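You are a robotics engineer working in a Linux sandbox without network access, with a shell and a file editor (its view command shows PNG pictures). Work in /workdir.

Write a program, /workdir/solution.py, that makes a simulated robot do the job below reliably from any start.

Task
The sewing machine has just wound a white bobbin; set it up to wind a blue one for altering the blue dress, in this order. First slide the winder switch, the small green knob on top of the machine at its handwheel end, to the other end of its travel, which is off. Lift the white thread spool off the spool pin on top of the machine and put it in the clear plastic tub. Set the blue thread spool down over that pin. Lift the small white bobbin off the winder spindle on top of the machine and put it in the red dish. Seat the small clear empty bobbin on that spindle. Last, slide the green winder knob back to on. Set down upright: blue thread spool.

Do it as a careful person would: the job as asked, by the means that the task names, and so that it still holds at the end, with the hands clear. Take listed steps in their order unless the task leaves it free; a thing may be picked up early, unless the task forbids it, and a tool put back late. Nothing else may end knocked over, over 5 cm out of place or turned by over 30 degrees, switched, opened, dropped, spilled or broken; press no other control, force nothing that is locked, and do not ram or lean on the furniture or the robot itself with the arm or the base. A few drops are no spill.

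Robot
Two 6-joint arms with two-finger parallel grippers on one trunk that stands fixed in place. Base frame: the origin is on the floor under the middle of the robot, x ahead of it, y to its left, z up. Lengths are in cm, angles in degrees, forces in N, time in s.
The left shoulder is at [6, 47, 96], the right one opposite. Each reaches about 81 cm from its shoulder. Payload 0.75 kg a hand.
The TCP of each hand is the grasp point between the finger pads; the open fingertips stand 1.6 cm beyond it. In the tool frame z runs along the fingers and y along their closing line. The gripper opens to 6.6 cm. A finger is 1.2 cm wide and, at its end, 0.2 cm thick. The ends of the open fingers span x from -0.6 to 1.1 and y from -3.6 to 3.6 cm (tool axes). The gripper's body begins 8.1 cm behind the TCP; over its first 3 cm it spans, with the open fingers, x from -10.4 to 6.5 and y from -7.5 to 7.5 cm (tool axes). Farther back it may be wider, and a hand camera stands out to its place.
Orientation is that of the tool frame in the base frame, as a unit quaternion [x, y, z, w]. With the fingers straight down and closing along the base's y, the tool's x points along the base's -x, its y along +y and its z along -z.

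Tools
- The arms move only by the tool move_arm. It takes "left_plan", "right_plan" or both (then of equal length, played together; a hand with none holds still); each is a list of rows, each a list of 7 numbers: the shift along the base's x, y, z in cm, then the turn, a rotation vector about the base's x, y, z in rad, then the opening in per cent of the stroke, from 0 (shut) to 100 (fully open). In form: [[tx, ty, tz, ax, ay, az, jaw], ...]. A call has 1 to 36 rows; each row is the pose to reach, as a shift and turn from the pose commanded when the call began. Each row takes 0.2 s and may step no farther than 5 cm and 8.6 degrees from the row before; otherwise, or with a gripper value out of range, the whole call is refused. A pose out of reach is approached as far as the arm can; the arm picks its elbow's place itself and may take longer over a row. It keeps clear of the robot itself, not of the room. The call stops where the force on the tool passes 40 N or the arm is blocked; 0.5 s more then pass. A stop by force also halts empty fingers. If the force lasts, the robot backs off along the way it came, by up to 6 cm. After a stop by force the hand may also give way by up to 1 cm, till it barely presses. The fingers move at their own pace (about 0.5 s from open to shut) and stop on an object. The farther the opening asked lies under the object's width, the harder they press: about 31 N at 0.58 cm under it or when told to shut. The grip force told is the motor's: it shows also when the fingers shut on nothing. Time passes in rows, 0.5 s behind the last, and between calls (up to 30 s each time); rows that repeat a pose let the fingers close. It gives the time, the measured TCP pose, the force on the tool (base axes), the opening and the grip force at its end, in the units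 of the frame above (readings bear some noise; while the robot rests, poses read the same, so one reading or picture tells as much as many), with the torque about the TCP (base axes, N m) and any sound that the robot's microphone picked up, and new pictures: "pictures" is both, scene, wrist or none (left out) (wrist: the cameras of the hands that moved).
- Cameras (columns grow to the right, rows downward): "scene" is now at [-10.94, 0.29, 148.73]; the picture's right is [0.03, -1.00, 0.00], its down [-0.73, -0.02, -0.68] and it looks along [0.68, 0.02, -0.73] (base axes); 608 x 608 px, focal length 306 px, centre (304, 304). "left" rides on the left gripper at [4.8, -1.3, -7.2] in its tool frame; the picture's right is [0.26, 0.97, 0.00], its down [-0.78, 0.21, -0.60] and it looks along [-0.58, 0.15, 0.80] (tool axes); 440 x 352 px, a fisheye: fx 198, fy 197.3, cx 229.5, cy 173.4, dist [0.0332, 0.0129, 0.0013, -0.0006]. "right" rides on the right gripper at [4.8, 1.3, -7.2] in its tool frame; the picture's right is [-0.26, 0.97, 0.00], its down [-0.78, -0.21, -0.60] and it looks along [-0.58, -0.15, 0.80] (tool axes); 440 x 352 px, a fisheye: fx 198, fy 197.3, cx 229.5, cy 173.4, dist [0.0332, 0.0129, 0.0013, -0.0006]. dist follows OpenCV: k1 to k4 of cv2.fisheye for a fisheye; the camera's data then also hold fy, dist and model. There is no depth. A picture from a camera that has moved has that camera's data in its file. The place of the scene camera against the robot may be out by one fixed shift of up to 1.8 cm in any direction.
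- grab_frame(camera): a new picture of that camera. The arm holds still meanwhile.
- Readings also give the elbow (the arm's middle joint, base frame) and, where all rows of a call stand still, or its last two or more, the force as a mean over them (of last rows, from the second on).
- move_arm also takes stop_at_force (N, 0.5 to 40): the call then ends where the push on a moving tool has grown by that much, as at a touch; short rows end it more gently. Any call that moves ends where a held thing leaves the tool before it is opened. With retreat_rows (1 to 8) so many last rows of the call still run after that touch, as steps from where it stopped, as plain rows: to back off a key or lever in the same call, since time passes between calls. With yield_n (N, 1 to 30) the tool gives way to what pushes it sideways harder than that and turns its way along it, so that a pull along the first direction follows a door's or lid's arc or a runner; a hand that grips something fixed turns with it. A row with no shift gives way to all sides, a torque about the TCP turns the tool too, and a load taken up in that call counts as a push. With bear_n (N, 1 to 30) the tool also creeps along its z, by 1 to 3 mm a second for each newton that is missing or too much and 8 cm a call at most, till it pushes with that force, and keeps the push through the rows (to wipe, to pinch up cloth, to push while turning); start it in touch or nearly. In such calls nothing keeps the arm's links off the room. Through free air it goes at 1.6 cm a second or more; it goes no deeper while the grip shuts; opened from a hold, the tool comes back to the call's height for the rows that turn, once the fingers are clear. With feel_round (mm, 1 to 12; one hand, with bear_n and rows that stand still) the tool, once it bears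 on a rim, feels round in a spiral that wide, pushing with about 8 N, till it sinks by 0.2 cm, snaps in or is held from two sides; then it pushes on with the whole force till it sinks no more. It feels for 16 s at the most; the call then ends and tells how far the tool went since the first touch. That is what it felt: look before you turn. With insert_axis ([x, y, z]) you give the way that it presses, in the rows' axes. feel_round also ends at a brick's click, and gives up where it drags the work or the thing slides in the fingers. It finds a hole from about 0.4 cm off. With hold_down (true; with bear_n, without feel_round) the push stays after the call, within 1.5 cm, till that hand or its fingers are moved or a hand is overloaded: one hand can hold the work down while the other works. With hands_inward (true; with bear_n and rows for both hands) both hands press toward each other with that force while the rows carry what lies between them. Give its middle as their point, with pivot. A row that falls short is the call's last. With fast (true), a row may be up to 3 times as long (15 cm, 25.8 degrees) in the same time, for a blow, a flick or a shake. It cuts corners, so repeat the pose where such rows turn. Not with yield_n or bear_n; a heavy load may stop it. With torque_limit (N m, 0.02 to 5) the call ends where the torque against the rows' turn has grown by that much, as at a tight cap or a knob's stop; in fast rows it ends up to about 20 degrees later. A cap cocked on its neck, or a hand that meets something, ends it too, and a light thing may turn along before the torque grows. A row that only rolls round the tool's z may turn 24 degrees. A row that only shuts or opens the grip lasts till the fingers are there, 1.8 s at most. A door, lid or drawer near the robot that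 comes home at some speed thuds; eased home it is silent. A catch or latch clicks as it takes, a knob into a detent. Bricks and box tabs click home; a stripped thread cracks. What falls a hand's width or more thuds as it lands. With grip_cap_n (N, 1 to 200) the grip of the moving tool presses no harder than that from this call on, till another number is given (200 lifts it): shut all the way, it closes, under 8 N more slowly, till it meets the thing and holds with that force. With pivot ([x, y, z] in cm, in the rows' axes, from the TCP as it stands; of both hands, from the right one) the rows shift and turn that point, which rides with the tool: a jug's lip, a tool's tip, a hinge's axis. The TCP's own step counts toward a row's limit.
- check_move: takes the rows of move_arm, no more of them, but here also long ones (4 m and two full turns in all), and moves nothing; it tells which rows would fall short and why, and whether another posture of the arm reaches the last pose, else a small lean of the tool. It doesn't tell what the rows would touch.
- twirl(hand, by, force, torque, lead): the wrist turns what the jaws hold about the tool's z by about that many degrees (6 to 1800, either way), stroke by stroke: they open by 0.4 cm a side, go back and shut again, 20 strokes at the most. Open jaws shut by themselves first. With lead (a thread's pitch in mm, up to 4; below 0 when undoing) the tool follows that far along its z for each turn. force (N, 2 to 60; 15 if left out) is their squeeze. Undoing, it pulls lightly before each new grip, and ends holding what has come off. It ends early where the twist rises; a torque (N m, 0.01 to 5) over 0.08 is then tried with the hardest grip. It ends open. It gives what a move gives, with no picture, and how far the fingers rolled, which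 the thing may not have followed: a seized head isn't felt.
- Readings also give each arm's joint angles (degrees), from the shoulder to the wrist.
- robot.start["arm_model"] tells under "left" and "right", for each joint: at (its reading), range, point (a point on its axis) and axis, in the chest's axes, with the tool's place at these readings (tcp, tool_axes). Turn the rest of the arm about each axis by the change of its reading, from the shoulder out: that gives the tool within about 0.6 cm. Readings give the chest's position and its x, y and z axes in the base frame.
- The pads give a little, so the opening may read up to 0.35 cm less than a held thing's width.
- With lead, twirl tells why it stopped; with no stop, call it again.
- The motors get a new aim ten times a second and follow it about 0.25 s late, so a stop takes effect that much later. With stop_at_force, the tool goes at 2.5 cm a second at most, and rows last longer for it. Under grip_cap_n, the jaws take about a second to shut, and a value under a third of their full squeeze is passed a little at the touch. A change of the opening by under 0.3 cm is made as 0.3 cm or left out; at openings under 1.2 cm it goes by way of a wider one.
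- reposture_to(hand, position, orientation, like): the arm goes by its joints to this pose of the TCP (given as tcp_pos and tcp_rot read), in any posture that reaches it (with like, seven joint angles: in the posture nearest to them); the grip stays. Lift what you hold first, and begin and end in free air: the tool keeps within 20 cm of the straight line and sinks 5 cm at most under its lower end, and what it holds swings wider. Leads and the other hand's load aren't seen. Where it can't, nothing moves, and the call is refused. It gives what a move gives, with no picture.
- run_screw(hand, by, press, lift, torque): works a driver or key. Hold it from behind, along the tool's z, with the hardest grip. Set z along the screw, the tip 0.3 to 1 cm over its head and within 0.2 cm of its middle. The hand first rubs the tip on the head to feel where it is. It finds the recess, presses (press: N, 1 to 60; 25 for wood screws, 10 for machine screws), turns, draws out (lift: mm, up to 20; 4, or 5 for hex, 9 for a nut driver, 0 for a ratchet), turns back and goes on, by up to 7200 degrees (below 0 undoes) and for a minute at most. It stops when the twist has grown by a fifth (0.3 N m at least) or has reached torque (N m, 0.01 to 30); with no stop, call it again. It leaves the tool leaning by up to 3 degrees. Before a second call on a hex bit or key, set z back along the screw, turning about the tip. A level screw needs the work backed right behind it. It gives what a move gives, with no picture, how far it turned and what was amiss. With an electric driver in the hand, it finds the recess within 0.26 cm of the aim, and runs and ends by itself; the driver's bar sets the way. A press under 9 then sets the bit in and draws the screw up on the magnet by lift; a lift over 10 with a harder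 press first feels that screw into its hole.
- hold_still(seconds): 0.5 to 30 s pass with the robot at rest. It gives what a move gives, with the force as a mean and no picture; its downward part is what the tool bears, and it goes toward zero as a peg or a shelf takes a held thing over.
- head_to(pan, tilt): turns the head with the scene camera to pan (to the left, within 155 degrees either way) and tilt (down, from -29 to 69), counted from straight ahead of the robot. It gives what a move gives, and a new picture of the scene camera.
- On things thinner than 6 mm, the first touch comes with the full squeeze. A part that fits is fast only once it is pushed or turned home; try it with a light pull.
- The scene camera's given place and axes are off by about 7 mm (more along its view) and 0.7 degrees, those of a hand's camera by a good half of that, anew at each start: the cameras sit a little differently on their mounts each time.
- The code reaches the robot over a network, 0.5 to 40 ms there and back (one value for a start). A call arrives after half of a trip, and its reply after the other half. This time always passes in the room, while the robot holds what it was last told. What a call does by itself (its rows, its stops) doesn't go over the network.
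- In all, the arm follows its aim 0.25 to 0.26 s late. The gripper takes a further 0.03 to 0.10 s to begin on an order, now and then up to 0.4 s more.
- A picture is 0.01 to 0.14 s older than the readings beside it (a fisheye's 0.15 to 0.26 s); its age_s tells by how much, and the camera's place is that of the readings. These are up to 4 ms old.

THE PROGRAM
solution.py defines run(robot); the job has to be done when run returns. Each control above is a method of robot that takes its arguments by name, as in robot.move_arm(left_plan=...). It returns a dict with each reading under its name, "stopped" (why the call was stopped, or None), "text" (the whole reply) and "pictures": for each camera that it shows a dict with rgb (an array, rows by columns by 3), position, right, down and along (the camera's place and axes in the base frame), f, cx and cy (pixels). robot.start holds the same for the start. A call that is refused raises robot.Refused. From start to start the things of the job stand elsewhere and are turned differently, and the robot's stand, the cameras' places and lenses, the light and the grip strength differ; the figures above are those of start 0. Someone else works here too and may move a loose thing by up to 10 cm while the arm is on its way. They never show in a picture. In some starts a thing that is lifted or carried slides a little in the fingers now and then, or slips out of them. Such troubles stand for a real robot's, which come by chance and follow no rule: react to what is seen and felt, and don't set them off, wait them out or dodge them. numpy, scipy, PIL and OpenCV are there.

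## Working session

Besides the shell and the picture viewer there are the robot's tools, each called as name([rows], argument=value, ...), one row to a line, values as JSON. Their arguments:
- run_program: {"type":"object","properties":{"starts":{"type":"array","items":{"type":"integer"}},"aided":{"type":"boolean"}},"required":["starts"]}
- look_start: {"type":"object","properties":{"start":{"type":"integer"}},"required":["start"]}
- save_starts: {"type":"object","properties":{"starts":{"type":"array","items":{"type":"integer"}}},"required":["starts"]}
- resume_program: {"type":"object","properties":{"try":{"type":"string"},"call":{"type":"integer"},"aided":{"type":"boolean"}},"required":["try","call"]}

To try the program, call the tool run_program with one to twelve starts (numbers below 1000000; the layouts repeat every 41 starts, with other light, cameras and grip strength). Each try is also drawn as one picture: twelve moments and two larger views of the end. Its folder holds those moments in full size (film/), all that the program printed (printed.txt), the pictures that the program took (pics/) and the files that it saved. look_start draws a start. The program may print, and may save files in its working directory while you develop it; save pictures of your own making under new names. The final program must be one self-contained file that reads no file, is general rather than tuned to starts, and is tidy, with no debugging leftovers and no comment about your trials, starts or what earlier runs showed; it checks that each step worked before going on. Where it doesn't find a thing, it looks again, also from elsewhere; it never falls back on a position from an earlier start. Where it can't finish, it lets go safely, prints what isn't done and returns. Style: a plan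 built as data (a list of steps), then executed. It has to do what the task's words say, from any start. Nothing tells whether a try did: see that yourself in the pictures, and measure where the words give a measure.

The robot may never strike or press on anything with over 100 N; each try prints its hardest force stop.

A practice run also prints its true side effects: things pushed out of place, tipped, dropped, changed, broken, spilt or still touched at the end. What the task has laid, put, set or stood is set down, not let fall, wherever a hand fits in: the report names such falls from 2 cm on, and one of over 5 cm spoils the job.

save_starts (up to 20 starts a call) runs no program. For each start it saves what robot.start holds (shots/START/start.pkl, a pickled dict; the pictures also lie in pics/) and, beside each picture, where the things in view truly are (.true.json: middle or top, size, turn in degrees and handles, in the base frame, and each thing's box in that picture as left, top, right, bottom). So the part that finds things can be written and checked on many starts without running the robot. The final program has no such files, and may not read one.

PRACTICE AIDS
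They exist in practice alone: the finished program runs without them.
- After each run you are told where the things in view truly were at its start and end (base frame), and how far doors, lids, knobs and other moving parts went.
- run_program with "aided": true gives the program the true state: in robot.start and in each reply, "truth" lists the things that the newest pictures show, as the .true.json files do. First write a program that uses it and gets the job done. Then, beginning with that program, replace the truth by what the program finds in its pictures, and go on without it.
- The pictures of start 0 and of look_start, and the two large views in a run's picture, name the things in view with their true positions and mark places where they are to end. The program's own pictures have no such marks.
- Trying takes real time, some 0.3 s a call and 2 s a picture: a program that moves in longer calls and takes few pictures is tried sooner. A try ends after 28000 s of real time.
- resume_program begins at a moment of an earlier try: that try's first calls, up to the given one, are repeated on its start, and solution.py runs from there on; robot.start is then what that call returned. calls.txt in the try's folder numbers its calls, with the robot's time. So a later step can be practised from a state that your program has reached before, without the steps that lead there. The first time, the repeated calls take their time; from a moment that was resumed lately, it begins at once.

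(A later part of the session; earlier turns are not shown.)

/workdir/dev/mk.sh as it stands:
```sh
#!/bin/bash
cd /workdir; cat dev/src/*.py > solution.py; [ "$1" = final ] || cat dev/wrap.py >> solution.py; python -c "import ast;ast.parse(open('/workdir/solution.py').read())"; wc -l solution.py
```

```bash
cd /workdir/dev/src; cat f_finding.py g_handling.py
```

```text
# ---------------------------------------------------------------- choosing poses

HEADINGS = range(-120, 161, 10)


def rank(arm, options, width, boxes):
    """The merit and the result of the best of some (dislike, tool poses, result)."""
    best = -np.inf, None
    for dislike, tools, result in sorted(options, key=lambda option: option[0]):
        if 1 - dislike <= best[0]:
            break
        ease = arm.ease(tools, width, boxes)
        if ease >= 0 and ease - dislike > best[0]:
            best = ease - dislike, result
    return best


def choose(arm, options, width, spots=()):
    result = rank(arm, options, width, arm.room.boxes(spots=spots))[1]
    if result is None:
        raise Trouble(f'the {arm.side} hand has no room there')
    return result


def twist(arm, tool):
    """How many degrees a tool pose is turned to the left of the way from the shoulder to it."""
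    away, across = tool[:3, 3] - arm.base(arm.state)[:3, 3], tool[:3, 1]
    return np.arctan2(-away[:2] @ across[:2], away[0] * across[1] - away[1] * across[0]) / DEG


def arms_by_distance(room, place):
    return sorted(room.arms.values(), key=lambda arm: norm(arm.base(arm.state)[:2, 3] - place[:2]))


def rest(arm):
    """Takes an arm back to where it began."""
    if norm(arm.joints - arm.home) > 0.1:
        arm.travel(arm.home)


def use(arm):
    """Takes the other arm out of the way.  Before its first job, an arm finds its camera's mount and the machine."""
    for other in arm.room.arms.values():
        if other is not arm:
            rest(other)
    if arm.awake:
        return
    arm.grip(STROKE, rows=1)
    for place, (turn, tilt) in product(FIRST_LOOKS[arm.side], ((10, 42), (-15, 50))):
        tools = {(heading, lean): pose(place, pointing(heading, lean))
                 for heading, lean in product(HEADINGS, (35, 42, 50, 58))}
        options = [(abs(twist(arm, tool) - turn) / 100 + abs(lean - tilt) / 50, [tool], tool)
                   for (_, lean), tool in tools.items()]
        with suppress(Trouble):
            arm.travel(arm.joints_for(choose(arm, options, STROKE)))
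            arm.awake = arm.look()
        if arm.awake:
            return
    raise Trouble(f'the {arm.side} hand does not see the machine')


# ---------------------------------------------------------------- finding things

FIRST_LOOKS = {'right': ((-7, -10, 37), (-9, -17, 36), (-12, -4, 38)),
               'left': ((-8, 22, 37), (-11, 27, 37), (-14, 30, 37))}
LOOKOUTS = np.array([*product((-11, 4), (-34, -16, 46, 64, 80), [0]), *product([-13], (-2, 14, 30), [0]),
                     (-3, 20, BED.level), (0, 2, TOP.level), (0, 18, TOP.level)])
EYE, GAZE = np.array([4.8, 0, -7.2]), np.array([-0.15, 0, 0.99])


def scene_views(room):
    """Scene pictures: the first as the head stands, further ones from other angles."""
    yield View(room.robot.grab_frame(camera='scene')['pictures']['scene'])
    for pan, tilt in ((-20, 45), (-50, 45), (20, 45), (0, 35)):
        yield View(room.robot.head_to(pan=pan, tilt=tilt)['pictures']['scene'])


def find_machine(room):
    for view in scene_views(room):
        ground = inv(view.camera) @ pose((0, 0, TABLE_HEIGHT))
        likely = view.scan(MACHINE, ground, ((20, 80), (-100, 50)), range(-70, 71, 10), 1.8, 5, 'any')
        fits = [view.fit(MACHINE, ground @ spot, doubt((0.7, 0.7, 5), (1.5, 1.5, 1))) for spot in likely[:8]]
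        fit = max((fit for fit in fits if fit.count > 100), key=lambda fit: fit.share, default=None)
        if fit and fit.share > 0.42:
            machine = room.machine_in_scene = view.camera @ fit.pose
            room.stand = np.r_[machine[:2, 3], TABLE_HEIGHT, rotvec(machine)[2]]
            room.arms = {side: Arm(room, side) for side in SHOULDERS}
            return
    raise Trouble('the sewing machine is not to be seen')


def in_sight(eye, place):
    """Whether the machine leaves the view of a place free."""
    ray = (place - eye)[None] / norm(place - eye)
    return all(part.depth(eye, ray)[0] > norm(place - eye) for part in HOUSING)


def fit_thing(view, ground, thing, frame, peg, backdrop, shift, rise):
    """Fits a thing near a pose in the machine's frame, which it may leave by about `shift` and `rise`."""
    upright = frame[2, 2] > 0.7
    turn = 0 if upright and thing.kind else min(5 + 5 * shift, 10)
    into = np.kron(np.eye(2), frame[:3, :3].T)
    cov = into @ doubt((0, 0, turn), (shift, shift, rise)) @ into.T
    hiding = HOUSING + [Part(None, KNOB[0].points + end) for end in SWITCH.values()]
    fit = view.fit(thing.shape(upright, peg), ground @ frame, cov,
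                   'any' if backdrop == 'cream' else backdrop, [(hiding, ground)])
    return fit._replace(pose=inv(ground) @ fit.pose, share=fit.share * min(fit.count / 22, 1))


def sight(arm, thing, shift, rise):
    """Fits a thing near its known pose in the arm's last picture; tells whether it is there."""
    backdrop = arm.room.surface_under(thing.pose[:3, 3]).backdrop if thing.kind else 'any'
    fit = fit_thing(arm.view, arm.ground(arm.state), thing, thing.pose, thing.peg, backdrop, shift, rise)
    if fit.share > 0.5:
        thing.pose = fit.pose
    return fit.share > 0.5


def spot(room, view, ground, thing, around, reach, fallen):
    """Searches a picture for a thing near a place; if it may have `fallen`, also on its peg and on its side."""
    eye, kind, found = inv(ground)[:3, 3], thing.kind, []
    step = kind.radius / 5.5 if kind else 0.7
    blur = int(np.clip(0.8 * step / view.pixel / norm(around - eye), 2, 6))
    stances = [(np.eye(4), [0] if kind else range(0, 180, 15))]
    if kind and fallen:
        stances.append((pose((-kind.height / 2, 0, kind.radius), about_y(90 * DEG)), range(0, 180, 20)))
        if norm(kind.peg.seat - around) < reach and all(other.peg is not kind.peg for other in room.placed()):
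            found.append((fit_thing(view, ground, thing, pose(kind.peg.seat), kind.peg, 'any', 0.1, 0.1), kind.peg))
    for surface, (stance, yaws) in product(room.surfaces() if kind and fallen else [TABLE], stances):
        area = np.clip(np.add.outer(around[:2], (-reach, reach)).T, *np.transpose(surface.area)).T
        if abs(surface.level - around[2]) > 10:
            continue
        level = pose(UP * surface.level)
        parts = thing.shape(stance[2, 2] > 0.7)
        likely = [level @ frame for frame in view.scan(parts, ground @ level, area, yaws, step, blur,
                                                       surface.backdrop, stance)[:20]]
        likely = [frame for frame in likely if in_sight(eye, carried(frame, UP * 0.6) + UP * 0.4)
                  and (not kind or room.surface_under(frame[:3, 3]).level == surface.level)]
        found += [(fit_thing(view, ground, thing, frame, None, surface.backdrop, max(step, 0.3), 0.05), None)
                  for frame in likely[:4]]
    fit, peg = max(found, key=lambda entry: entry[0].share + (0.15 if entry[1] else 0), default=(None, None))
    if fit and fit.share > (0.55 if peg else 0.7):
        thing.pose, thing.peg = fit.pose, peg


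def look_at(arm, place, turn):
    """Points a hand's camera at a place, with the hand turned by about `turn` degrees."""
    options = []
    for heading, tilt, distance in product(HEADINGS, (0, 15, 30, 45, 58), (31, 25, 19)):
        axes = pointing(heading, tilt)
        eye = place - distance * axes @ GAZE
        tool = pose(eye - axes @ EYE, axes)
        if in_sight(eye, place + UP):
            options.append((abs(twist(arm, tool) - turn) / 100 + tilt / 80 + (31 - distance) / 40, [tool], tool))
    tool = choose(arm, options, STROKE)
    use(arm)
    if not arm.load:
        arm.opening = STROKE
    arm.travel(arm.joints_for(tool))
    arm.look()


def search(room, thing):
    """Looks for a thing from one place after another, beginning where it was last."""
    fallen = thing.hint is not RIGHT_OF_MACHINE
    start = np.r_[thing.hint[:2], room.surface_under(thing.hint).level]
    if thing.name == 'tub':
        rest(arms_by_distance(room, start)[0])
        for view in scene_views(room):
            ground = view.fit(MACHINE, inv(view.camera) @ room.machine_in_scene, doubt(1, 1)).pose
            spot(room, view, ground, thing, start, 28, False)
            if thing.pose is not None:
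                return
    outlooks = [(start, 20), (start, -25)] + [(place, turn) for turn in (10, -30) for place in LOOKOUTS]
    for count, (place, turn) in enumerate(sorted(outlooks, key=lambda outlook: (
            norm((outlook[0] - start) * (1, 1, 0.3 if start[2] > outlook[0][2] else 2)) + abs(outlook[1]) / 3))):
        arm = arms_by_distance(room, place)[0]
        try:
            look_at(arm, place, turn)
        except Dropped:
            raise
        except Trouble:
            continue
        ground = arm.ground(arm.state)
        unseen = [other for other in room.things.values()
                  if other.pose is None and other.hint is RIGHT_OF_MACHINE and other is not thing]
        for other in [*unseen, thing] if thing.pose is None else unseen:
            view = copy(arm.view)
            for known in room.placed():
                if not (known.floor and other is thing and fallen):
                    view.cover(known.parts, ground @ known.pose, 2)
            if other is thing or norm(place - RIGHT_OF_MACHINE) < 25:
                spot(room, view, ground, other, place, 19, other is thing and (fallen or count > 2))
        if thing.pose is not None and (fallen or count > 1 or all(other.pose is not None for other in unseen)):
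            return
    if thing.pose is None:
        raise Lost(f'the {thing.name} is not to be seen')


# ---------------------------------------------------------------- handling

# Where a thing is to stand: places to choose from, how far it may lean, how high the hand comes and goes,
# and the peg that it goes over.
Berth = namedtuple('Berth', 'places leans hover rise peg', defaults=[None])


def peg_berth(peg):
    return Berth([peg.seat], (0,), peg.tip - peg.seat[2] + 1.5, 0, peg)


def vessel_berth(vessel):
    if vessel.name == 'tub':
        spots = [(0, 0), (1.5, 0), (-1.5, 0), (0, 0.8), (0, -0.8), (3, 0), (-3, 0)]
        return Berth([carried(vessel.pose, (x, y, vessel.floor)) for x, y in spots], (0, 7, 14, 20), 7, 4)
    return Berth([carried(vessel.pose, (0, 0, vessel.floor))], (0, 10, 20), 6, 1)


def spare_berth(giver, taker):
    """Free places where one arm can leave a thing for itself or the other to take anew."""
    room = giver.room
    if giver is taker and giver.side == 'right':
        places = np.array(list(product((-11, -7, -3, 1), (-15, -19, -23, -27, -31, -35), [0.0])))
        free = room.boxes().gaps(places + 2 * UP)[:, 1:].min(1)
        return Berth(places[np.argsort(-free)[:4]], (0, 10, 20), 3, 0)
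    middle = np.mean([arm.base(arm.state)[1, 3] for arm in room.arms.values()])
    return Berth([np.array([-0.8, np.clip(middle + shift, 13.5, 22), TOP.level]) for shift in (0, -2, 2)],
                 (0, 14), 2, 0)


def grasp(kind, frame, tilt):
    """The tool pose that holds a thing whose foot is at `frame`, with the fingers tilted toward that frame's x."""
    turn = pointing(0, tilt)
    return frame @ pose(UP * kind.grip - turn @ kind.pad, turn)


def holding(kind, held, place, heading, lean=0):
    """The tool pose at which a thing, held at pose `held`, stands at a place and leans by so many degrees."""
    lifted = place + UP * kind.radius * abs(np.sin(lean * DEG))
    return pose(lifted, about_z(heading * DEG) @ about_y(lean * DEG)) @ inv(held)


def best_way(arm, berth, thing, held):
    """The merit and the (place, heading, lean) of the best way to stand a thing, held so, in a berth."""
    options = []
    for (index, place), heading, lean in product(enumerate(berth.places), HEADINGS, berth.leans):
        tool = holding(thing.kind, held, place, heading, lean)
        options.append((0.03 * index + lean / (60 if berth.rise > 2 else 25) + abs(twist(arm, tool)) / 400,
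                        [raised(tool, berth.hover), tool, backed(raised(tool, berth.rise), 3)], (place, heading, lean)))
    return rank(arm, options, thing.kind.opening, arm.room.boxes([thing], [berth.peg.seat] if berth.peg else []))


def lift_for(thing):
    return thing.peg.tip - thing.peg.seat[2] + 1.2 if thing.peg else 1.5


def best_grasp(arm, thing, berth):
    """The merit and the (frame, tilt) of the grasp that best suits both where the thing is and its berth."""
    kind, options = thing.kind, []
    if thing.upright:
        frames = [pose(thing.pose[:3, 3], about_z(heading * DEG)) for heading in HEADINGS]
    else:
        ends = thing.pose, thing.pose @ pose(UP * kind.height, np.diag([1, -1, -1]))
        frames = [end @ pose(turn=about_z(roll * DEG)) for end in ends for roll in (0, -12, 12)]
    for tilt in kind.tilts:
        if tilt > kind.steepest and berth.peg:
            break
        merit = best_way(arm, berth, thing, inv(grasp(kind, np.eye(4), tilt)))[0]
        for frame in frames if merit > -np.inf else ():
            tool = grasp(kind, frame, tilt)
            options.append((1 - merit + tilt / 100 + abs(twist(arm, tool)) / 400 + abs(tool[2, 1]),
                            [backed(tool, 5), tool, raised(tool, lift_for(thing))], (frame, tilt)))
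    return rank(arm, options, kind.opening, arm.room.boxes([thing], [thing.peg.seat] if thing.peg else []))


def take(arm, thing, frame, tilt):
    """Picks a thing up, looking at it anew on the way in."""
    kind, peg = thing.kind, thing.peg
    use(arm)
    arm.opening = kind.opening
    arm.travel(arm.joints_for(backed(grasp(kind, frame, tilt), 5)))
    thing.pose = frame
    for distance, shift in ((2, 0.7), (0, 0.3), (0, 0.1)):
        arm.look()
        seen = sight(arm, thing, 0.05 if peg else shift, 0.03 if thing.on_machine else 0.15)
        if not seen and not peg:
            thing.lose()
        if thing.pose is None or norm(thing.pose[:2, 3] - frame[:2, 3]) > 1.5:
            raise Trouble(f'the {thing.name} is no longer where it was')
        arm.settle(backed(grasp(kind, thing.pose, tilt), distance), 0.12 + 0.1 * distance,
                   kind.height / 10 + 0.2 * distance)
    arm.grip(2 * kind.radius + 0.5, rows=2)
    arm.grip(0, rows=5)
    if abs(arm.width - 2 * kind.radius) > 0.6:
        arm.grip(kind.opening)
        thing.lose()
        raise Trouble(f'the fingers did not close on the {thing.name}')
    lift = lift_for(thing)
    thing.pose, thing.peg, arm.load = inv(arm.tool) @ thing.pose, None, thing
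    thing.pose[1, 3] -= carried(thing.pose, UP * kind.grip)[1]
    arm.slide(raised(arm.tool, lift), pace=0.6, free=not peg)
    arm.look()


def foot(arm):
    return (arm.tool @ arm.load.pose)[:3, 3]


def lower(arm, target, depth):
    """Lowers the tool to a pose and `depth` beyond; gives how far above that it was held up."""
    arm.slide(raised(target, -depth), pace=0.35, free=False)
    return arm.tool[2, 3] - target[2, 3] + depth


def let_go(arm, rise=0.0, peg=None):
    """Takes the pressure off, opens the fingers, draws back and checks that the thing stands there."""
    thing, place = arm.load, foot(arm)
    arm.follow([arm.joints], free=False)
    arm.load = None
    thing.pose, thing.peg = pose(peg.seat if peg else np.r_[place[:2], arm.room.surface_under(place).level]), peg
    arm.grip(2 * thing.kind.radius + 0.4, rows=3)
    arm.grip(thing.kind.opening, rows=2)
    if rise:
        arm.slide(raised(arm.tool, rise))
    arm.slide(backed(arm.tool, 3))
    arm.look()
    if not sight(arm, thing, 0.1 if peg else 0.4, 0.2):
        thing.lose()
        raise Trouble(f'the {thing.name} is not seen where it was put')
    if peg and thing.pose[2, 3] > peg.seat[2] + 0.4:
        raise Trouble(f'the {thing.name} is not down on its seat')


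def way_into(arm, berth):
    way = best_way(arm, berth, arm.load, arm.load.pose)[1]
    if way is None:
        raise Trouble(f'the {arm.side} hand has no room to set the {arm.load.name} down')
    return way


def check_vessel(arm, vessel):
    """Finds a vessel again in the arm's last picture; gives how far off its known place it is."""
    before = vessel.pose[:3, 3]
    if not sight(arm, vessel, 0.7, 0.25):
        vessel.lose()
    if vessel.pose is None or norm(vessel.pose[:2, 3] - before[:2]) > 2:
        raise Trouble(f'the {vessel.name} is no longer where it was')
    return vessel.pose[:3, 3] - before


def stand_in(arm, berth, vessel=None):
    """Stands the held thing in a berth, which may be in a vessel."""
    thing = arm.load
    use(arm)
    place, heading, lean = way_into(arm, berth)
    arm.travel(arm.joints_for(raised(holding(thing.kind, thing.pose, place, heading, lean), berth.hover)))
    arm.look()
    if vessel:
        place = place + check_vessel(arm, vessel)
    target = holding(thing.kind, thing.pose, place, heading, lean)
    if arm.ease([target], arm.width, arm.room.boxes()) < -0.2:
        raise Trouble(f'the {thing.name} has shifted in the fingers')
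    arm.settle(raised(target, 0.8), 0.2, 0.3)
    if not any(lower(arm, target, depth) > 0.25 for depth in (0.3, 0.6, 0.9, 1.2, 1.5)):
        if vessel:
            vessel.lose()
        raise Trouble(f'the {thing.name} finds nothing to stand on')
    arm.look()
    let_go(arm, berth.rise)


# Offsets (forward, left) at which a hole is tried on its peg, one after another.
PECKS = [(0, 0), (0, 0), (0.08, 0), (-0.08, 0), (0, 0), (0.16, 0), (0.04, 0.07), (0.04, -0.07), (-0.16, 0),
         (0.24, 0), (0.12, 0.07), (0.12, -0.07), (-0.08, 0.07), (-0.08, -0.07), (0.32, 0), (-0.24, 0)]


def thread_onto(arm, peg):
    """Lowers the held thing over a peg down to its seat, and lets go."""
    thing, berth, length = arm.load, peg_berth(peg), peg.tip - peg.seat[2]
    _, heading, _ = way_into(arm, berth)

    def over(place, height):
        return raised(holding(thing.kind, thing.pose, place, heading), height)

    arm.travel(arm.joints_for(over(peg.seat, berth.hover)))
    for forward, left in PECKS:
        aim = peg.seat + about_z(heading * DEG) @ (forward, left, 0)
        for height in (0.6, 0.35, 0.35):
            arm.look()
            if arm.ease([over(aim, 0)], arm.width, arm.room.boxes(spots=[peg.seat])) < -0.2:
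                raise Trouble(f'the {thing.name} has shifted in the fingers')
            miss = foot(arm) - aim - UP * length
            if norm(miss[:2]) < 0.06 and 0.1 < miss[2] < 0.6:
                break
            arm.settle(over(aim, length + height), 0.05, 0.2)
        seated = over(aim, 0)
        held_up = lower(arm, raised(seated, length), 0.8)
        arm.look()
        if held_up < 0.55 and foot(arm)[2] < peg.tip - 0.3:
            break
        arm.slide(raised(arm.tool, peg.tip + 0.4 - foot(arm)[2]))
    else:
        stand_in(arm, spare_berth(arm, arm))
        raise Trouble(f'the {thing.name} does not go onto its peg')
    for depth in (0.4, 1.0, 1.6):
        if 0.25 < lower(arm, seated, depth) < depth + 0.12:
            break
    let_go(arm, peg=peg)


def sits_well(arm, berth):
    """Whether the thing is held so that it can go into the berth."""
    thing = arm.load
    tilt = np.arccos(-thing.pose[2, 2]) / DEG
    return (not berth.peg or tilt < thing.kind.steepest + 6) and best_way(arm, berth, thing, thing.pose)[1] is not None


def fetch(arm, thing, berth):
    """Gets a thing into this arm's hand, fit for its berth; if need be by way of a spare place or the other arm."""
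    room = arm.room
    for detour in (0.8, 3, 3):
        holder = room.holder(thing)
        if holder is arm and sits_well(arm, berth):
            return
        if holder:
            stand_in(holder, spare_berth(holder, arm))
        plans = [(*best_grasp(arm, thing, berth), arm)]
        for helper in room.arms.values() if plans[0][0] < 0.3 - detour else ():
            merit, way = best_grasp(helper, thing, spare_berth(helper, arm))
            plans.append((merit - detour, way, helper))
        _, way, taker = max(plans, key=lambda plan: plan[0])
        if way is None:
            raise Trouble(f'no hand has room at the {thing.name}')
        take(taker, thing, *way)
    raise Trouble(f'the {thing.name} does not sit well in the fingers')


def draw_back(arm):
    """After a mishap, takes a hand a little way out of where it is."""
    if norm(arm.joints - arm.home) > 0.1:
        tool = arm.tool
        ways = [raised(tool, 6), raised(tool, 3), backed(tool, 4)] if arm.load else [backed(tool, 4), raised(tool, 3)]
        with suppress(Trouble):
            arm.slide(choose(arm, [(index, [way], way) for index, way in enumerate(ways)], arm.width))
```

```bash
cd /workdir/dev/src; cat h_steps.py; cd ..; cat ed.py rv.py runs.py pk.sh sl.py; ls ../runs
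```

```text
# ---------------------------------------------------------------- the steps

def read_switch(arm):
    """Where along its slot the winder knob stands."""
    arm.look()
    ground, middle = arm.ground(arm.state), (SWITCH['on'] + SWITCH['off']) / 2
    fit = arm.view.fit(KNOB, ground @ pose(middle), doubt(0, (0.7, 0.03, 0.03)))
    if fit.share < 0.5:
        raise Trouble('the winder knob is not to be seen')
    return (inv(ground) @ fit.pose)[:3, 3]


def set_switch(room, to):
    """Sets the fingers around the knob and pushes it with one of them to an end of its slot."""
    arm, end, kind = room.arms['right'], SWITCH[to], KNOB_KIND
    middle = (SWITCH['on'] + SWITCH['off']) / 2
    way = (end - middle) / norm(end - middle)

    def at(place, heading, tilt):
        return grasp(kind, pose(place, about_z(heading * DEG)), tilt)

    use(arm)
    options = [(abs(heading - 90) / 40 + tilt / 150,
                [*(at(place, heading, tilt) for place in SWITCH.values()), backed(at(middle, heading, tilt), 4)],
                (heading, tilt)) for heading, tilt in product(range(60, 101, 10), kind.tilts)]
    hand = choose(arm, options, kind.opening, list(SWITCH.values()))
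    arm.opening, room.switch = kind.opening, None
    arm.travel(arm.joints_for(backed(at(middle, *hand), 4)))
    knob = read_switch(arm)
    for push, tolerance in ((0.7, 0.05), (1.3, 0.1), (2.0, 0.15)):
        if (end - knob) @ way > 0.03:
            arm.settle(backed(at(knob, *hand), 1.5), 0.2, 0.5)
            arm.settle(at(knob, *hand), 0.15, 0.2)
            arm.grip(2 * kind.radius + 0.5, rows=2)
            arm.slide(at(end + way * (0.25 + push), *hand), pace=0.3, free=False)
            arm.slide(at(end, *hand), pace=0.3, free=False)
            arm.grip(kind.opening, rows=2)
            arm.slide(backed(arm.tool, 3))
            knob = read_switch(arm)
        if (end - knob) @ way < tolerance:
            room.switch = to
            return
    raise Trouble(f'the winder knob does not stay at {to}')


def put_in(room, name, vessel):
    thing, vessel = room.things[name], room.things[vessel]
    for wanted in (vessel, thing):
        if wanted.pose is None:
            search(room, wanted)
    if room.holder(thing) or not vessel.holds(thing.pose[:3, 3]):
        arm = arms_by_distance(room, vessel.pose[:3, 3])[0]
        fetch(arm, thing, vessel_berth(vessel))
        stand_in(arm, vessel_berth(vessel), vessel)
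        check_vessel(arm, vessel)
        if not vessel.holds(thing.pose[:3, 3]):
            raise Trouble(f'the {name} is not in the {vessel.name}')


def put_on(room, name, peg):
    arm, thing = room.arms['right'], room.things[name]
    if thing.pose is None:
        search(room, thing)
    if thing.peg is not peg or thing.pose[2, 3] > peg.seat[2] + 0.4:
        fetch(arm, thing, peg_berth(peg))
        thread_onto(arm, peg)


def clear_hands(room):
    """Sets down what a hand still holds and takes both arms back."""
    for arm in room.arms.values():
        if arm.load:
            stand_in(arm, spare_berth(arm, arm))
    for arm in room.arms.values():
        rest(arm)


PLAN = [
    ('find the sewing machine', find_machine, {}),
    ('slide the winder switch to off', set_switch, {'to': 'off'}),
    ('put the white spool in the tub', put_in, {'name': 'white spool', 'vessel': 'tub'}),
    ('set the blue spool on the pin', put_on, {'name': 'blue spool', 'peg': PIN}),
    ('put the white bobbin in the dish', put_in, {'name': 'white bobbin', 'vessel': 'dish'}),
    ('seat the clear bobbin on the spindle', put_on, {'name': 'clear bobbin', 'peg': SPINDLE}),
    ('slide the winder switch to on', set_switch, {'to': 'on'}),
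    ('take the hands clear', clear_hands, {}),
]
TRIES = 8


def attempt(room, step, arguments):
    """Runs a step till it works; gives what stood in the way if it never does."""
    for _ in range(TRIES):
        try:
            return step(room, **arguments)
        except Lost as trouble:
            return trouble
        except (Trouble, room.robot.Refused) as trouble:
            reason = trouble
        for arm in room.arms.values():
            draw_back(arm)
    return reason


def run(robot):
    room = Room(robot)
    for index, (what, step, arguments) in enumerate(PLAN):
        trouble = attempt(room, step, arguments)
        if trouble:
            print(f'not done: {what} ({trouble})')
            attempt(room, clear_hands, {})
            for later, _, _ in PLAN[index + 1:-1]:
                print(f'not done: {later}')
            return
    print('done: the machine is set up to wind the blue bobbin')
def sub(p,*pairs):
    p='/workdir/dev/'+p; s=open(p).read()
    for a,b in pairs:
        assert s.count(a)==1,(p,a,s.count(a)); s=s.replace(a,b)
    open(p,'w').write(s)
def between(p,a,b,new):
    p='/workdir/dev/'+p; s=open(p).read(); i=s.index(a); j=s.index(b,i) if b else len(s); open(p,'w').write(s[:i]+new+s[j:])
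"""rv.py run fit-numbers... : overlays of logged fits.  options: z=zoom (crop round the outline), c=cols, raw=1"""
import sys; sys.path.insert(0,'/workdir/dev')
from lib import *
def unpk(P):
    if isinstance(P,tuple): return (MACHINE+[Part(P[2],P[3])])[:P[1]] if P[1]>len(MACHINE) else MACHINE[:P[1]]
    return [Part(c,p) for c,p in P]
def load(run):
    import glob
    return pickle.load(open(sorted(glob.glob(f'/workdir/runs/*{run}/log.pkl'))[-1],'rb'))
def getfit(L,F,i):
    f=F[i]; v=View(L[f['call']][2]['pictures'][f['cam']]); v.clear=np.unpackbits(f['clear'])[:v.clear.size].reshape(v.clear.shape)
    return v,unpk(f['parts']),f,[(unpk(p),T) for p,T in f['others']]
def draw(v,parts,T,backdrop,others,z=0,raw=0,label=''):
    sc=z or 1.5
    im=overlay(v,parts,T,backdrop,others,sc) if not raw else cv2.resize(np.ascontiguousarray(v.lens['rgb'][:,:,::-1]),None,fx=sc,fy=sc,interpolation=cv2.INTER_CUBIC)
    if z:
        c=v.project(carried(T,np.vstack([p.points for p in parts]).mean(0)))*sc; im=cv2.getRectSubPix(im,(400,400),tuple(map(float,c)))
    cv2.putText(im,label,(3,14),0,.5,(0,255,255),1); return im
if __name__=='__main__':
    L,F=load(sys.argv[1]); o=dict(a.split('=') for a in sys.argv[2:] if '=' in a); ims=[]
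    for i in [int(a) for a in sys.argv[2:] if '=' not in a]:
        v,parts,f,others=getfit(L,F,i)
        ims.append(draw(v,parts,f['res'][0],f['backdrop'],others,int(o.get('z',0)),int(o.get('raw',0)),f"#{i} call{f['call']} {f['res'][2]:.2f}"))
    mont(ims,'/tmp/m.png',int(o.get('c',4 if 'z' in o else 3)),float(o.get('s',1)))
import sys; sys.path.insert(0,'/workdir/dev')
from rv import *
import re
def kind(f):
    p=f['parts']
    if isinstance(p,tuple): return 'machine'
    c='/'.join(str(x[0]) for x in p); h=p[0][1][:,2].max()
    return {'pale/blue/pale/lit/dark':'blue','pale/pale/pale/lit/dark':'clear','red':'dish','pale':'tub','green':'knob'}.get(c) or ('fingers' if len(p)==6 else 'wspool' if h>3 else 'wbob')
def crop(v,frame,pt,z,size=320,label=''):
    c=v.project(carried(frame,np.array(pt,float)))
    M=np.array([[z,0,size/2-z*c[0]],[0,z,size/2-z*c[1]]]); im=cv2.warpAffine(np.ascontiguousarray(v.lens['rgb'][:,:,::-1]),M,(size,size),flags=cv2.INTER_CUBIC)
    cv2.putText(im,label,(3,14),0,.45,(0,0,255),1); return im
#!/bin/bash
# pecks per insertion, and in-hand changes
for r in "$@"; do echo -n "$(basename $r): "; awk '/== thread_onto/{on=1;n=0;s=""} /== let_go|XX/{if(on){printf "%s | ", s; on=0}} on&&/ C at/{c=1} on&&/look/{ if(c){match($0,/foot \[[^]]*\]/); s=s substr($0,RSTART+5,RLENGTH-5)}; c=0}' $r/log.txt | sed 's/  */ /g' | cut -c1-420; echo; done
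import sys,re,numpy as np
for r in sys.argv[1:]:
    last=None; out=[]; mv=''
    for l in open(r+'/log.txt'):
        if l.startswith('== take'): last=None; first=True
        m=re.match(r'  [lr] call(\d+) t\d+ n(\d+)( C)?',l)
        if m: mv+=('C' if m[3] else 'f')+m[2]; call=m[1]
        m=re.search(r'load (\w+ \w+) grip \[([^]]*)\] tilt (\S+)',l)
        if m:
            g=np.r_[np.array(m[2].split(),float),float(m[3])]
            if last is None: last=np.r_[{'spool':[.25,0,.9],'bobbin':[.5,0,1.55]}[m[1].split()[1]],g[3]]
            d=g-last
            if np.linalg.norm(d[:3])>.3 or abs(d[3])>4: out.append(f'{m[1]}@{call}({mv[-9:]}) {d[0]:.1f},{d[2]:.1f},{d[3]:.0f}')
            last=g; mv=''
    print(r.split('/')[-1],'; '.join(out[:6]))
003_start0
004_start16
004_start2
004_start4
005_start4
006_start4
007_start4
008_start0
008_start1
008_start15
008_start2
008_start3
008_start6
009_start10
009_start11
009_start12
009_start13
009_start14
009_start16
009_start5
009_start7
009_start8
009_start9
```

```bash
cd /workdir; dev/mk.sh
```

```text
1565 solution.py
```

run_program(starts=[4,7,10,12,14,25])

```text
start 4: the program ran to its end; ended at 326 s after 154 calls; force stops 0; side effects: none; picture: runs/010_start4/film.png
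truly, at the start (base frame, cm): winder switch middle [51.0, -17.2, 104.9], slid to 1.4 (shut 0.0, open 1.4); thread spool middle [53.0, -6.0, 106.4], turned -90.0 degrees; notions tub middle [39.2, 59.2, 78.5], turned -4.0 degrees; thread spool middle [56.6, -39.6, 78.1], turned -73.0 degrees; spool pin top [53.0, -6.0, 104.3], turned -90.0 degrees; wound bobbin middle [51.0, -14.5, 105.0], turned -90.0 degrees; pin dish middle [42.7, -39.4, 77.5], turned -48.0 degrees; empty bobbin middle [55.1, -34.6, 76.6], turned 174.0 degrees; bobbin winder top [51.0, -14.5, 104.4], turned -90.0 degrees; handwheel middle [51.5, -22.1, 98.8], turned to -0.0 degrees (shut 0.0, open 360.0); stitch pattern dial middle [43.8, -14.3, 98.1], turned to 0.0 degrees (shut 0.0, open 90.0); stitch length dial middle [43.8, -14.3, 90.5], turned to 0.0 degrees (shut 0.0, open 180.0)
truly, at the end (base frame, cm): winder switch middle [51.0, -17.2, 104.9], slid to 1.4 (shut 0.0, open 1.4); thread spool middle [39.3, 59.4, 78.5], turned 40.0 degrees; notions tub middle [39.3, 59.2, 78.5], turned -4.0 degrees; thread spool middle [53.0, -5.9, 106.4], turned -72.0 degrees; spool pin top [53.0, -6.0, 104.3], turned -90.0 degrees; wound bobbin middle [42.9, -39.3, 79.0], turned -80.0 degrees; pin dish middle [42.7, -39.4, 77.5], turned -48.0 degrees; empty bobbin middle [51.0, -14.5, 105.0], turned 174.0 degrees; bobbin winder top [51.0, -14.5, 104.4], turned -90.0 degrees; handwheel middle [51.5, -22.1, 98.8], turned to 0.0 degrees (shut 0.0, open 360.0); stitch pattern dial middle [43.8, -14.3, 98.1], turned to 0.0 degrees (shut 0.0, open 90.0); power switch middle [48.0, -21.1, 86.4], slid to -0.0 (shut 0.0, open 1.4); stitch length dial middle [43.8, -14.3, 90.5], turned to 0.0 degrees (shut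 0.0, open 180.0)
truly, parts that move: winder switch slides from 0 (shut) to 14 (open) mm: 14 at the start, -0 to 14 on the way, 14 at the end; handwheel turns from 0 (shut) to 360 (open) degrees: -0 at the start, -0 to -0 on the way, 0 at the end; stitch pattern dial turns from 0 (shut) to 90 (open) degrees: 0 at the start, 0 to 0 on the way, 0 at the end; stitch length dial turns from 0 (shut) to 180 (open) degrees: 0 at the start, 0 to 0 on the way, 0 at the end; reverse lever slides from 0 (shut) to 12 (open) mm: -0 at the start, -0 to -0 on the way, -0 at the end; presser foot lever turns from 0 (shut) to 20 (open) degrees: 19.9 at the start, 19.7 to 19.9 on the way, 19.7 at the end; start button slides from 0 (shut) to 2 (open) mm: -0 at the start, -0 to -0 on the way, -0 at the end; power switch slides from 0 (shut) to 14 (open) mm: -0 at the start, -0 to -0 on the way, -0 at the end
done: the machine is set up to wind the blue bobbin
calls 154 cpu 73 troubles []

start 7: the program ran to its end; ended at 418 s after 186 calls; force stops 1, the hardest at 40 N; side effects: none; picture: runs/010_start7/film.png
truly, at the start (base frame, cm): winder switch middle [51.0, -17.2, 104.9], slid to 1.4 (shut 0.0, open 1.4); thread spool middle [53.0, -6.0, 106.4], turned -90.0 degrees; notions tub middle [48.0, 50.1, 78.5], turned -111.0 degrees; thread spool middle [52.6, -31.4, 78.1], turned -149.0 degrees; spool pin top [53.0, -6.0, 104.3], turned -90.0 degrees; wound bobbin middle [51.0, -14.5, 105.0], turned -90.0 degrees; pin dish middle [42.3, -32.5, 77.5], turned 45.0 degrees; empty bobbin middle [49.2, -23.2, 76.6], turned 65.0 degrees; bobbin winder top [51.0, -14.5, 104.4], turned -90.0 degrees; handwheel middle [51.5, -22.1, 98.8], turned to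 -0.0 degrees (shut 0.0, open 360.0); stitch pattern dial middle [43.8, -14.3, 98.1], turned to 0.0 degrees (shut 0.0, open 90.0); power switch middle [48.0, -21.1, 86.4], slid to -0.0 (shut 0.0, open 1.4); stitch length dial middle [43.8, -14.3, 90.5], turned to 0.0 degrees (shut 0.0, open 180.0)
truly, at the end (base frame, cm): winder switch middle [51.0, -17.2, 104.9], slid to 1.4 (shut 0.0, open 1.4); thread spool middle [49.1, 50.0, 78.5], turned -68.0 degrees; notions tub middle [48.3, 50.1, 78.5], turned -111.0 degrees; thread spool middle [53.1, -6.0, 106.4], turned 143.0 degrees; spool pin top [53.0, -6.0, 104.3], turned -90.0 degrees; wound bobbin middle [42.6, -32.3, 79.0], turned 164.0 degrees; pin dish middle [42.3, -32.5, 77.5], turned 45.0 degrees; empty bobbin middle [51.0, -14.5, 105.0], turned 17.0 degrees; bobbin winder top [51.0, -14.5, 104.4], turned -90.0 degrees; handwheel middle [51.5, -22.1, 98.8], turned to 0.0 degrees (shut 0.0, open 360.0); stitch pattern dial middle [43.8, -14.3, 98.1], turned to 0.0 degrees (shut 0.0, open 90.0); power switch middle [48.0, -21.1, 86.4], slid to -0.0 (shut 0.0, open 1.4); stitch length dial middle [43.8, -14.3, 90.5], turned to 0.0 degrees (shut 0.0, open 180.0)
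truly, parts that move: winder switch slides from 0 (shut) to 14 (open) mm: 14 at the start, -0 to 14 on the way, 14 at the end; handwheel turns from 0 (shut) to 360 (open) degrees: -0 at the start, -0 to -0 on the way, 0 at the end; stitch pattern dial turns from 0 (shut) to 90 (open) degrees: 0 at the start, 0 to 0 on the way, 0 at the end; power switch slides from 0 (shut) to 14 (open) mm: -0 at the start, -0 to -0 on the way, -0 at the end; stitch length dial turns from 0 (shut) to 180 (open) degrees: 0 at the start, 0 to 0 on the way, 0 at the end; reverse lever slides from 0 (shut) to 12 (open) mm: -0 at the start, -0 to -0 on the way, -0 at the end; presser foot lever turns from 0 (shut) to 20 (open) degrees: 19.9 at the start, 19.7 to 19.9 on the way, 19.7 at the end; winder spindle turns from 0 (shut) to 360 (open) degrees: -0 at the start, -0.1 to 0.1 on the way, 0.1 at the end
done: the machine is set up to wind the blue bobbin
calls 186 cpu 104 troubles ['c182 the right arm stopped: stopped in row 13 (right hand): the force on the tool passed its limit at 40 N (the readings are from after the stop); the commanded pose is now the measured one']

start 10: the program ran to its end; ended at 336 s after 155 calls; force stops 1, the hardest at 40 N; side effects: none; picture: runs/010_start10/film.png
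truly, at the start (base frame, cm): winder switch middle [51.0, -17.2, 104.9], slid to 1.4 (shut 0.0, open 1.4); thread spool middle [53.0, -6.0, 106.4], turned -90.0 degrees; notions tub middle [49.7, 55.4, 78.5], turned -134.0 degrees; thread spool middle [48.4, -25.8, 78.1], turned -143.0 degrees; spool pin top [53.0, -6.0, 104.3], turned -90.0 degrees; wound bobbin middle [51.0, -14.5, 105.0], turned -90.0 degrees; pin dish middle [41.7, -43.4, 77.5], turned -40.0 degrees; empty bobbin middle [49.3, -31.4, 76.6], turned 62.0 degrees; bobbin winder top [51.0, -14.5, 104.4], turned -90.0 degrees; handwheel middle [51.5, -22.1, 98.8], turned to -0.0 degrees (shut 0.0, open 360.0); stitch pattern dial middle [43.8, -14.3, 98.1], turned to 0.0 degrees (shut 0.0, open 90.0); stitch length dial middle [43.8, -14.3, 90.5], turned to 0.0 degrees (shut 0.0, open 180.0)
truly, at the end (base frame, cm): winder switch middle [51.0, -17.2, 104.9], slid to 1.4 (shut 0.0, open 1.4); thread spool middle [49.8, 55.4, 78.5], turned -90.0 degrees; notions tub middle [49.7, 55.4, 78.5], turned -134.0 degrees; thread spool middle [53.1, -6.0, 106.4], turned -163.0 degrees; spool pin top [53.0, -6.0, 104.3], turned -90.0 degrees; wound bobbin middle [41.8, -43.3, 79.0], turned -79.0 degrees; pin dish middle [41.7, -43.4, 77.5], turned -40.0 degrees; empty bobbin middle [51.0, -14.5, 105.0], turned 42.0 degrees; bobbin winder top [51.0, -14.5, 104.4], turned -90.0 degrees; handwheel middle [51.5, -22.1, 98.8], turned to 0.0 degrees (shut 0.0, open 360.0); stitch pattern dial middle [43.8, -14.3, 98.1], turned to 0.0 degrees (shut 0.0, open 90.0); stitch length dial middle [43.8, -14.3, 90.5], turned to 0.0 degrees (shut 0.0, open 180.0)
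truly, parts that move: winder switch slides from 0 (shut) to 14 (open) mm: 14 at the start, -0 to 14 on the way, 14 at the end; handwheel turns from 0 (shut) to 360 (open) degrees: -0 at the start, -0 to -0 on the way, 0 at the end; stitch pattern dial turns from 0 (shut) to 90 (open) degrees: 0 at the start, 0 to 0 on the way, 0 at the end; stitch length dial turns from 0 (shut) to 180 (open) degrees: 0 at the start, 0 to 0 on the way, 0 at the end; reverse lever slides from 0 (shut) to 12 (open) mm: -0 at the start, -0 to -0 on the way, -0 at the end; presser foot lever turns from 0 (shut) to 20 (open) degrees: 19.9 at the start, 19.6 to 19.9 on the way, 19.6 at the end; needle slides from 0 (shut) to 29 (open) mm: 0.9 at the start, 0.9 to 1.3 on the way, 1.3 at the end; winder spindle turns from 0 (shut) to 360 (open) degrees: -0 at the start, -0 to 1.6 on the way, 1.6 at the end
done: the machine is set up to wind the blue bobbin
calls 155 cpu 79 troubles ['c151 the right arm stopped: stopped in row 12 (right hand): the force on the tool passed its limit at 40 N (the readings are from after the stop); the commanded pose is now the measured one']

start 12: the program ran to its end; ended at 312 s after 139 calls; force stops 0; side effects: none; picture: runs/010_start12/film.png
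truly, at the start (base frame, cm): winder switch middle [41.0, -17.2, 104.9], slid to 1.4 (shut 0.0, open 1.4); thread spool middle [43.0, -6.0, 106.4], turned -90.0 degrees; notions tub middle [40.6, 59.3, 78.5], turned 116.0 degrees; thread spool middle [37.6, -27.7, 78.1], turned 114.0 degrees; spool pin top [43.0, -6.0, 104.3], turned -90.0 degrees; wound bobbin middle [41.0, -14.5, 105.0], turned -90.0 degrees; pin dish middle [30.2, -39.9, 77.5], turned -167.0 degrees; empty bobbin middle [39.8, -41.3, 76.6], turned -70.0 degrees; bobbin winder top [41.0, -14.5, 104.4], turned -90.0 degrees; handwheel middle [41.5, -22.1, 98.8], turned to -0.0 degrees (shut 0.0, open 360.0); winder spindle middle [41.0, -14.5, 104.8], turned to -0.0 degrees (shut 0.0, open 360.0); stitch pattern dial middle [33.8, -14.3, 98.1], turned to 0.0 degrees (shut 0.0, open 90.0); power switch middle [38.0, -21.1, 86.4], slid to -0.0 (shut 0.0, open 1.4); stitch length dial middle [33.8, -14.3, 90.5], turned to 0.0 degrees (shut 0.0, open 180.0); start button middle [36.3, 9.8, 93.1], slid to -0.0 (shut 0.0, open 0.2)
truly, at the end (base frame, cm): winder switch middle [41.0, -17.2, 104.9], slid to 1.4 (shut 0.0, open 1.4); thread spool middle [40.8, 59.4, 78.5], turned 10.0 degrees; notions tub middle [40.7, 59.3, 78.5], turned 116.0 degrees; thread spool middle [43.1, -5.9, 106.4], turned 85.0 degrees; spool pin top [43.0, -6.0, 104.3], turned -90.0 degrees; wound bobbin middle [30.4, -40.0, 78.9], turned -66.0 degrees; pin dish middle [30.2, -39.9, 77.5], turned -167.0 degrees; empty bobbin middle [41.0, -14.5, 105.0], turned 72.0 degrees; bobbin winder top [41.0, -14.5, 104.4], turned -90.0 degrees; handwheel middle [41.5, -22.1, 98.8], turned to -0.0 degrees (shut 0.0, open 360.0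); winder spindle middle [41.0, -14.5, 104.8], turned to 0.4 degrees (shut 0.0, open 360.0); stitch pattern dial middle [33.8, -14.3, 98.1], turned to 0.0 degrees (shut 0.0, open 90.0); power switch middle [38.0, -21.1, 86.4], slid to -0.0 (shut 0.0, open 1.4); stitch length dial middle [33.8, -14.3, 90.5], turned to 0.0 degrees (shut 0.0, open 180.0)
truly, parts that move: winder switch slides from 0 (shut) to 14 (open) mm: 14 at the start, -0 to 14 on the way, 14 at the end; handwheel turns from 0 (shut) to 360 (open) degrees: -0 at the start, -0 to -0 on the way, -0 at the end; winder spindle turns from 0 (shut) to 360 (open) degrees: -0 at the start, -0.3 to 0.4 on the way, 0.4 at the end; stitch pattern dial turns from 0 (shut) to 90 (open) degrees: 0 at the start, 0 to 0 on the way, 0 at the end; power switch slides from 0 (shut) to 14 (open) mm: -0 at the start, -0 to -0 on the way, -0 at the end; stitch length dial turns from 0 (shut) to 180 (open) degrees: 0 at the start, 0 to 0 on the way, 0 at the end; start button slides from 0 (shut) to 2 (open) mm: -0 at the start, -0 to -0 on the way, -0 at the end; reverse lever slides from 0 (shut) to 12 (open) mm: -0 at the start, -0 to -0 on the way, -0 at the end
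done: the machine is set up to wind the blue bobbin
calls 139 cpu 74 troubles []

start 14: the program ran to its end; ended at 370 s after 167 calls; force stops 0; side effects: none; picture: runs/010_start14/film.png
truly, at the start (base frame, cm): winder switch middle [51.0, -17.2, 104.9], slid to 1.4 (shut 0.0, open 1.4); thread spool middle [53.0, -6.0, 106.4], turned -90.0 degrees; notions tub middle [37.9, 58.3, 78.5], turned 115.0 degrees; thread spool middle [54.0, -28.7, 78.1], turned -163.0 degrees; spool pin top [53.0, -6.0, 104.3], turned -90.0 degrees; wound bobbin middle [51.0, -14.5, 105.0], turned -90.0 degrees; pin dish middle [39.5, -38.7, 77.5], turned -79.0 degrees; empty bobbin middle [56.0, -39.0, 76.6], turned -96.0 degrees; bobbin winder top [51.0, -14.5, 104.4], turned -90.0 degrees; handwheel middle [51.5, -22.1, 98.8], turned to -0.0 degrees (shut 0.0, open 360.0); stitch pattern dial middle [43.8, -14.3, 98.1], turned to 0.0 degrees (shut 0.0, open 90.0); stitch length dial middle [43.8, -14.3, 90.5], turned to 0.0 degrees (shut 0.0, open 180.0)
truly, at the end (base frame, cm): winder switch middle [51.2, -17.2, 104.9], slid to 1.4 (shut 0.0, open 1.4); thread spool middle [38.4, 58.5, 78.5], turned 1.0 degrees; notions tub middle [38.4, 58.4, 78.5], turned 115.0 degrees; thread spool middle [53.1, -6.0, 106.4], turned -173.0 degrees; spool pin top [53.1, -6.0, 104.3], turned -90.0 degrees; wound bobbin middle [39.9, -38.6, 79.0], turned -171.0 degrees; pin dish middle [39.6, -38.7, 77.5], turned -79.0 degrees; empty bobbin middle [51.1, -14.5, 105.0], turned -16.0 degrees; bobbin winder top [51.1, -14.5, 104.4], turned -90.0 degrees; handwheel middle [51.7, -22.1, 98.8], turned to -0.0 degrees (shut 0.0, open 360.0); stitch pattern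 dial middle [44.0, -14.3, 98.1], turned to 0.0 degrees (shut 0.0, open 90.0); stitch length dial middle [44.0, -14.3, 90.5], turned to 0.0 degrees (shut 0.0, open 180.0)
truly, parts that move: winder switch slides from 0 (shut) to 14 (open) mm: 14 at the start, -0 to 14 on the way, 14 at the end; handwheel turns from 0 (shut) to 360 (open) degrees: -0 at the start, -0 to -0 on the way, -0 at the end; stitch pattern dial turns from 0 (shut) to 90 (open) degrees: 0 at the start, 0 to 0 on the way, 0 at the end; stitch length dial turns from 0 (shut) to 180 (open) degrees: 0 at the start, 0 to 0 on the way, 0 at the end; reverse lever slides from 0 (shut) to 12 (open) mm: -0 at the start, -0 to -0 on the way, -0 at the end; presser foot lever turns from 0 (shut) to 20 (open) degrees: 19.9 at the start, 19.7 to 19.9 on the way, 19.7 at the end; start button slides from 0 (shut) to 2 (open) mm: -0 at the start, -0 to -0 on the way, -0 at the end; power switch slides from 0 (shut) to 14 (open) mm: -0 at the start, -0 to -0 on the way, -0 at the end
done: the machine is set up to wind the blue bobbin
calls 167 cpu 104 troubles []

start 25: the program ran to its end; ended at 292 s after 132 calls; force stops 0; side effects: none; picture: runs/010_start25/film.png
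truly, at the start (base frame, cm): winder switch middle [31.0, -83.6, 104.9], slid to 1.4 (shut 0.0, open 1.4); thread spool middle [40.3, -77.1, 106.4], turned -135.0 degrees; notions tub middle [74.2, -38.3, 78.5], turned 9.0 degrees; thread spool middle [28.8, -95.4, 78.1], turned 84.0 degrees; spool pin top [40.3, -77.1, 104.3], turned -135.0 degrees; wound bobbin middle [32.9, -81.7, 105.0], turned -135.0 degrees; pin dish middle [14.0, -86.0, 77.5], turned -179.0 degrees; empty bobbin middle [25.5, -90.0, 76.6], turned -150.0 degrees; bobbin winder top [32.9, -81.7, 104.4], turned -135.0 degrees; stitch pattern dial middle [28.0, -76.4, 98.1], turned to 0.0 degrees (shut 0.0, open 90.0); handwheel middle [27.8, -87.4, 98.8], turned to -0.0 degrees (shut 0.0, open 360.0); stitch length dial middle [28.0, -76.4, 90.5], turned to 0.0 degrees (shut 0.0, open 180.0); reverse lever middle [34.5, -71.4, 96.9], slid to -0.0 (shut 0.0, open 1.2); power switch middle [26.1, -84.2, 86.4], slid to -0.0 (shut 0.0, open 1.4); sewing machine middle [43.7, -71.2, 92.7], turned -135.0 degrees; presser foot lever middle [43.3, -67.6, 93.8], turned to 19.9 degrees (shut 0.0, open 20.0)
truly, at the end (base frame, cm): winder switch middle [31.0, -83.6, 104.9], slid to 1.4 (shut 0.0, open 1.4); thread spool middle [74.8, -39.1, 78.5], turned -114.0 degrees; notions tub middle [74.1, -38.3, 78.5], turned 9.0 degrees; thread spool middle [40.4, -77.2, 106.4], turned 44.0 degrees; spool pin top [40.3, -77.1, 104.3], turned -135.0 degrees; wound bobbin middle [14.1, -86.3, 78.9], turned 164.0 degrees; pin dish middle [14.0, -86.0, 77.5], turned -179.0 degrees; empty bobbin middle [32.9, -81.7, 105.0], turned 165.0 degrees; bobbin winder top [32.9, -81.7, 104.4], turned -135.0 degrees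; stitch pattern dial middle [28.0, -76.4, 98.1], turned to 0.0 degrees (shut 0.0, open 90.0); stitch length dial middle [28.0, -76.4, 90.5], turned to 0.0 degrees (shut 0.0, open 180.0); reverse lever middle [34.5, -71.4, 96.9], slid to -0.0 (shut 0.0, open 1.2); power switch middle [26.1, -84.2, 86.4], slid to -0.0 (shut 0.0, open 1.4); sewing machine middle [43.7, -71.2, 92.7], turned -135.0 degrees; presser foot lever middle [43.3, -67.5, 93.8], turned to 19.6 degrees (shut 0.0, open 20.0)
truly, parts that move: winder switch slides from 0 (shut) to 14 (open) mm: 14 at the start, -0 to 14 on the way, 14 at the end; stitch pattern dial turns from 0 (shut) to 90 (open) degrees: 0 at the start, 0 to 0 on the way, 0 at the end; handwheel turns from 0 (shut) to 360 (open) degrees: -0 at the start, -0 to -0 on the way, -0 at the end; stitch length dial turns from 0 (shut) to 180 (open) degrees: 0 at the start, 0 to 0 on the way, 0 at the end; reverse lever slides from 0 (shut) to 12 (open) mm: -0 at the start, -0 to -0 on the way, -0 at the end; power switch slides from 0 (shut) to 14 (open) mm: -0 at the start, -0 to -0 on the way, -0 at the end; presser foot lever turns from 0 (shut) to 20 (open) degrees: 19.9 at the start, 19.6 to 19.9 on the way, 19.6 at the end; winder spindle turns from 0 (shut) to 360 (open) degrees: -0 at the start, -0 to 7.8 on the way, 5.6 at the end
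done: the machine is set up to wind the blue bobbin
calls 132 cpu 64 troubles []
```

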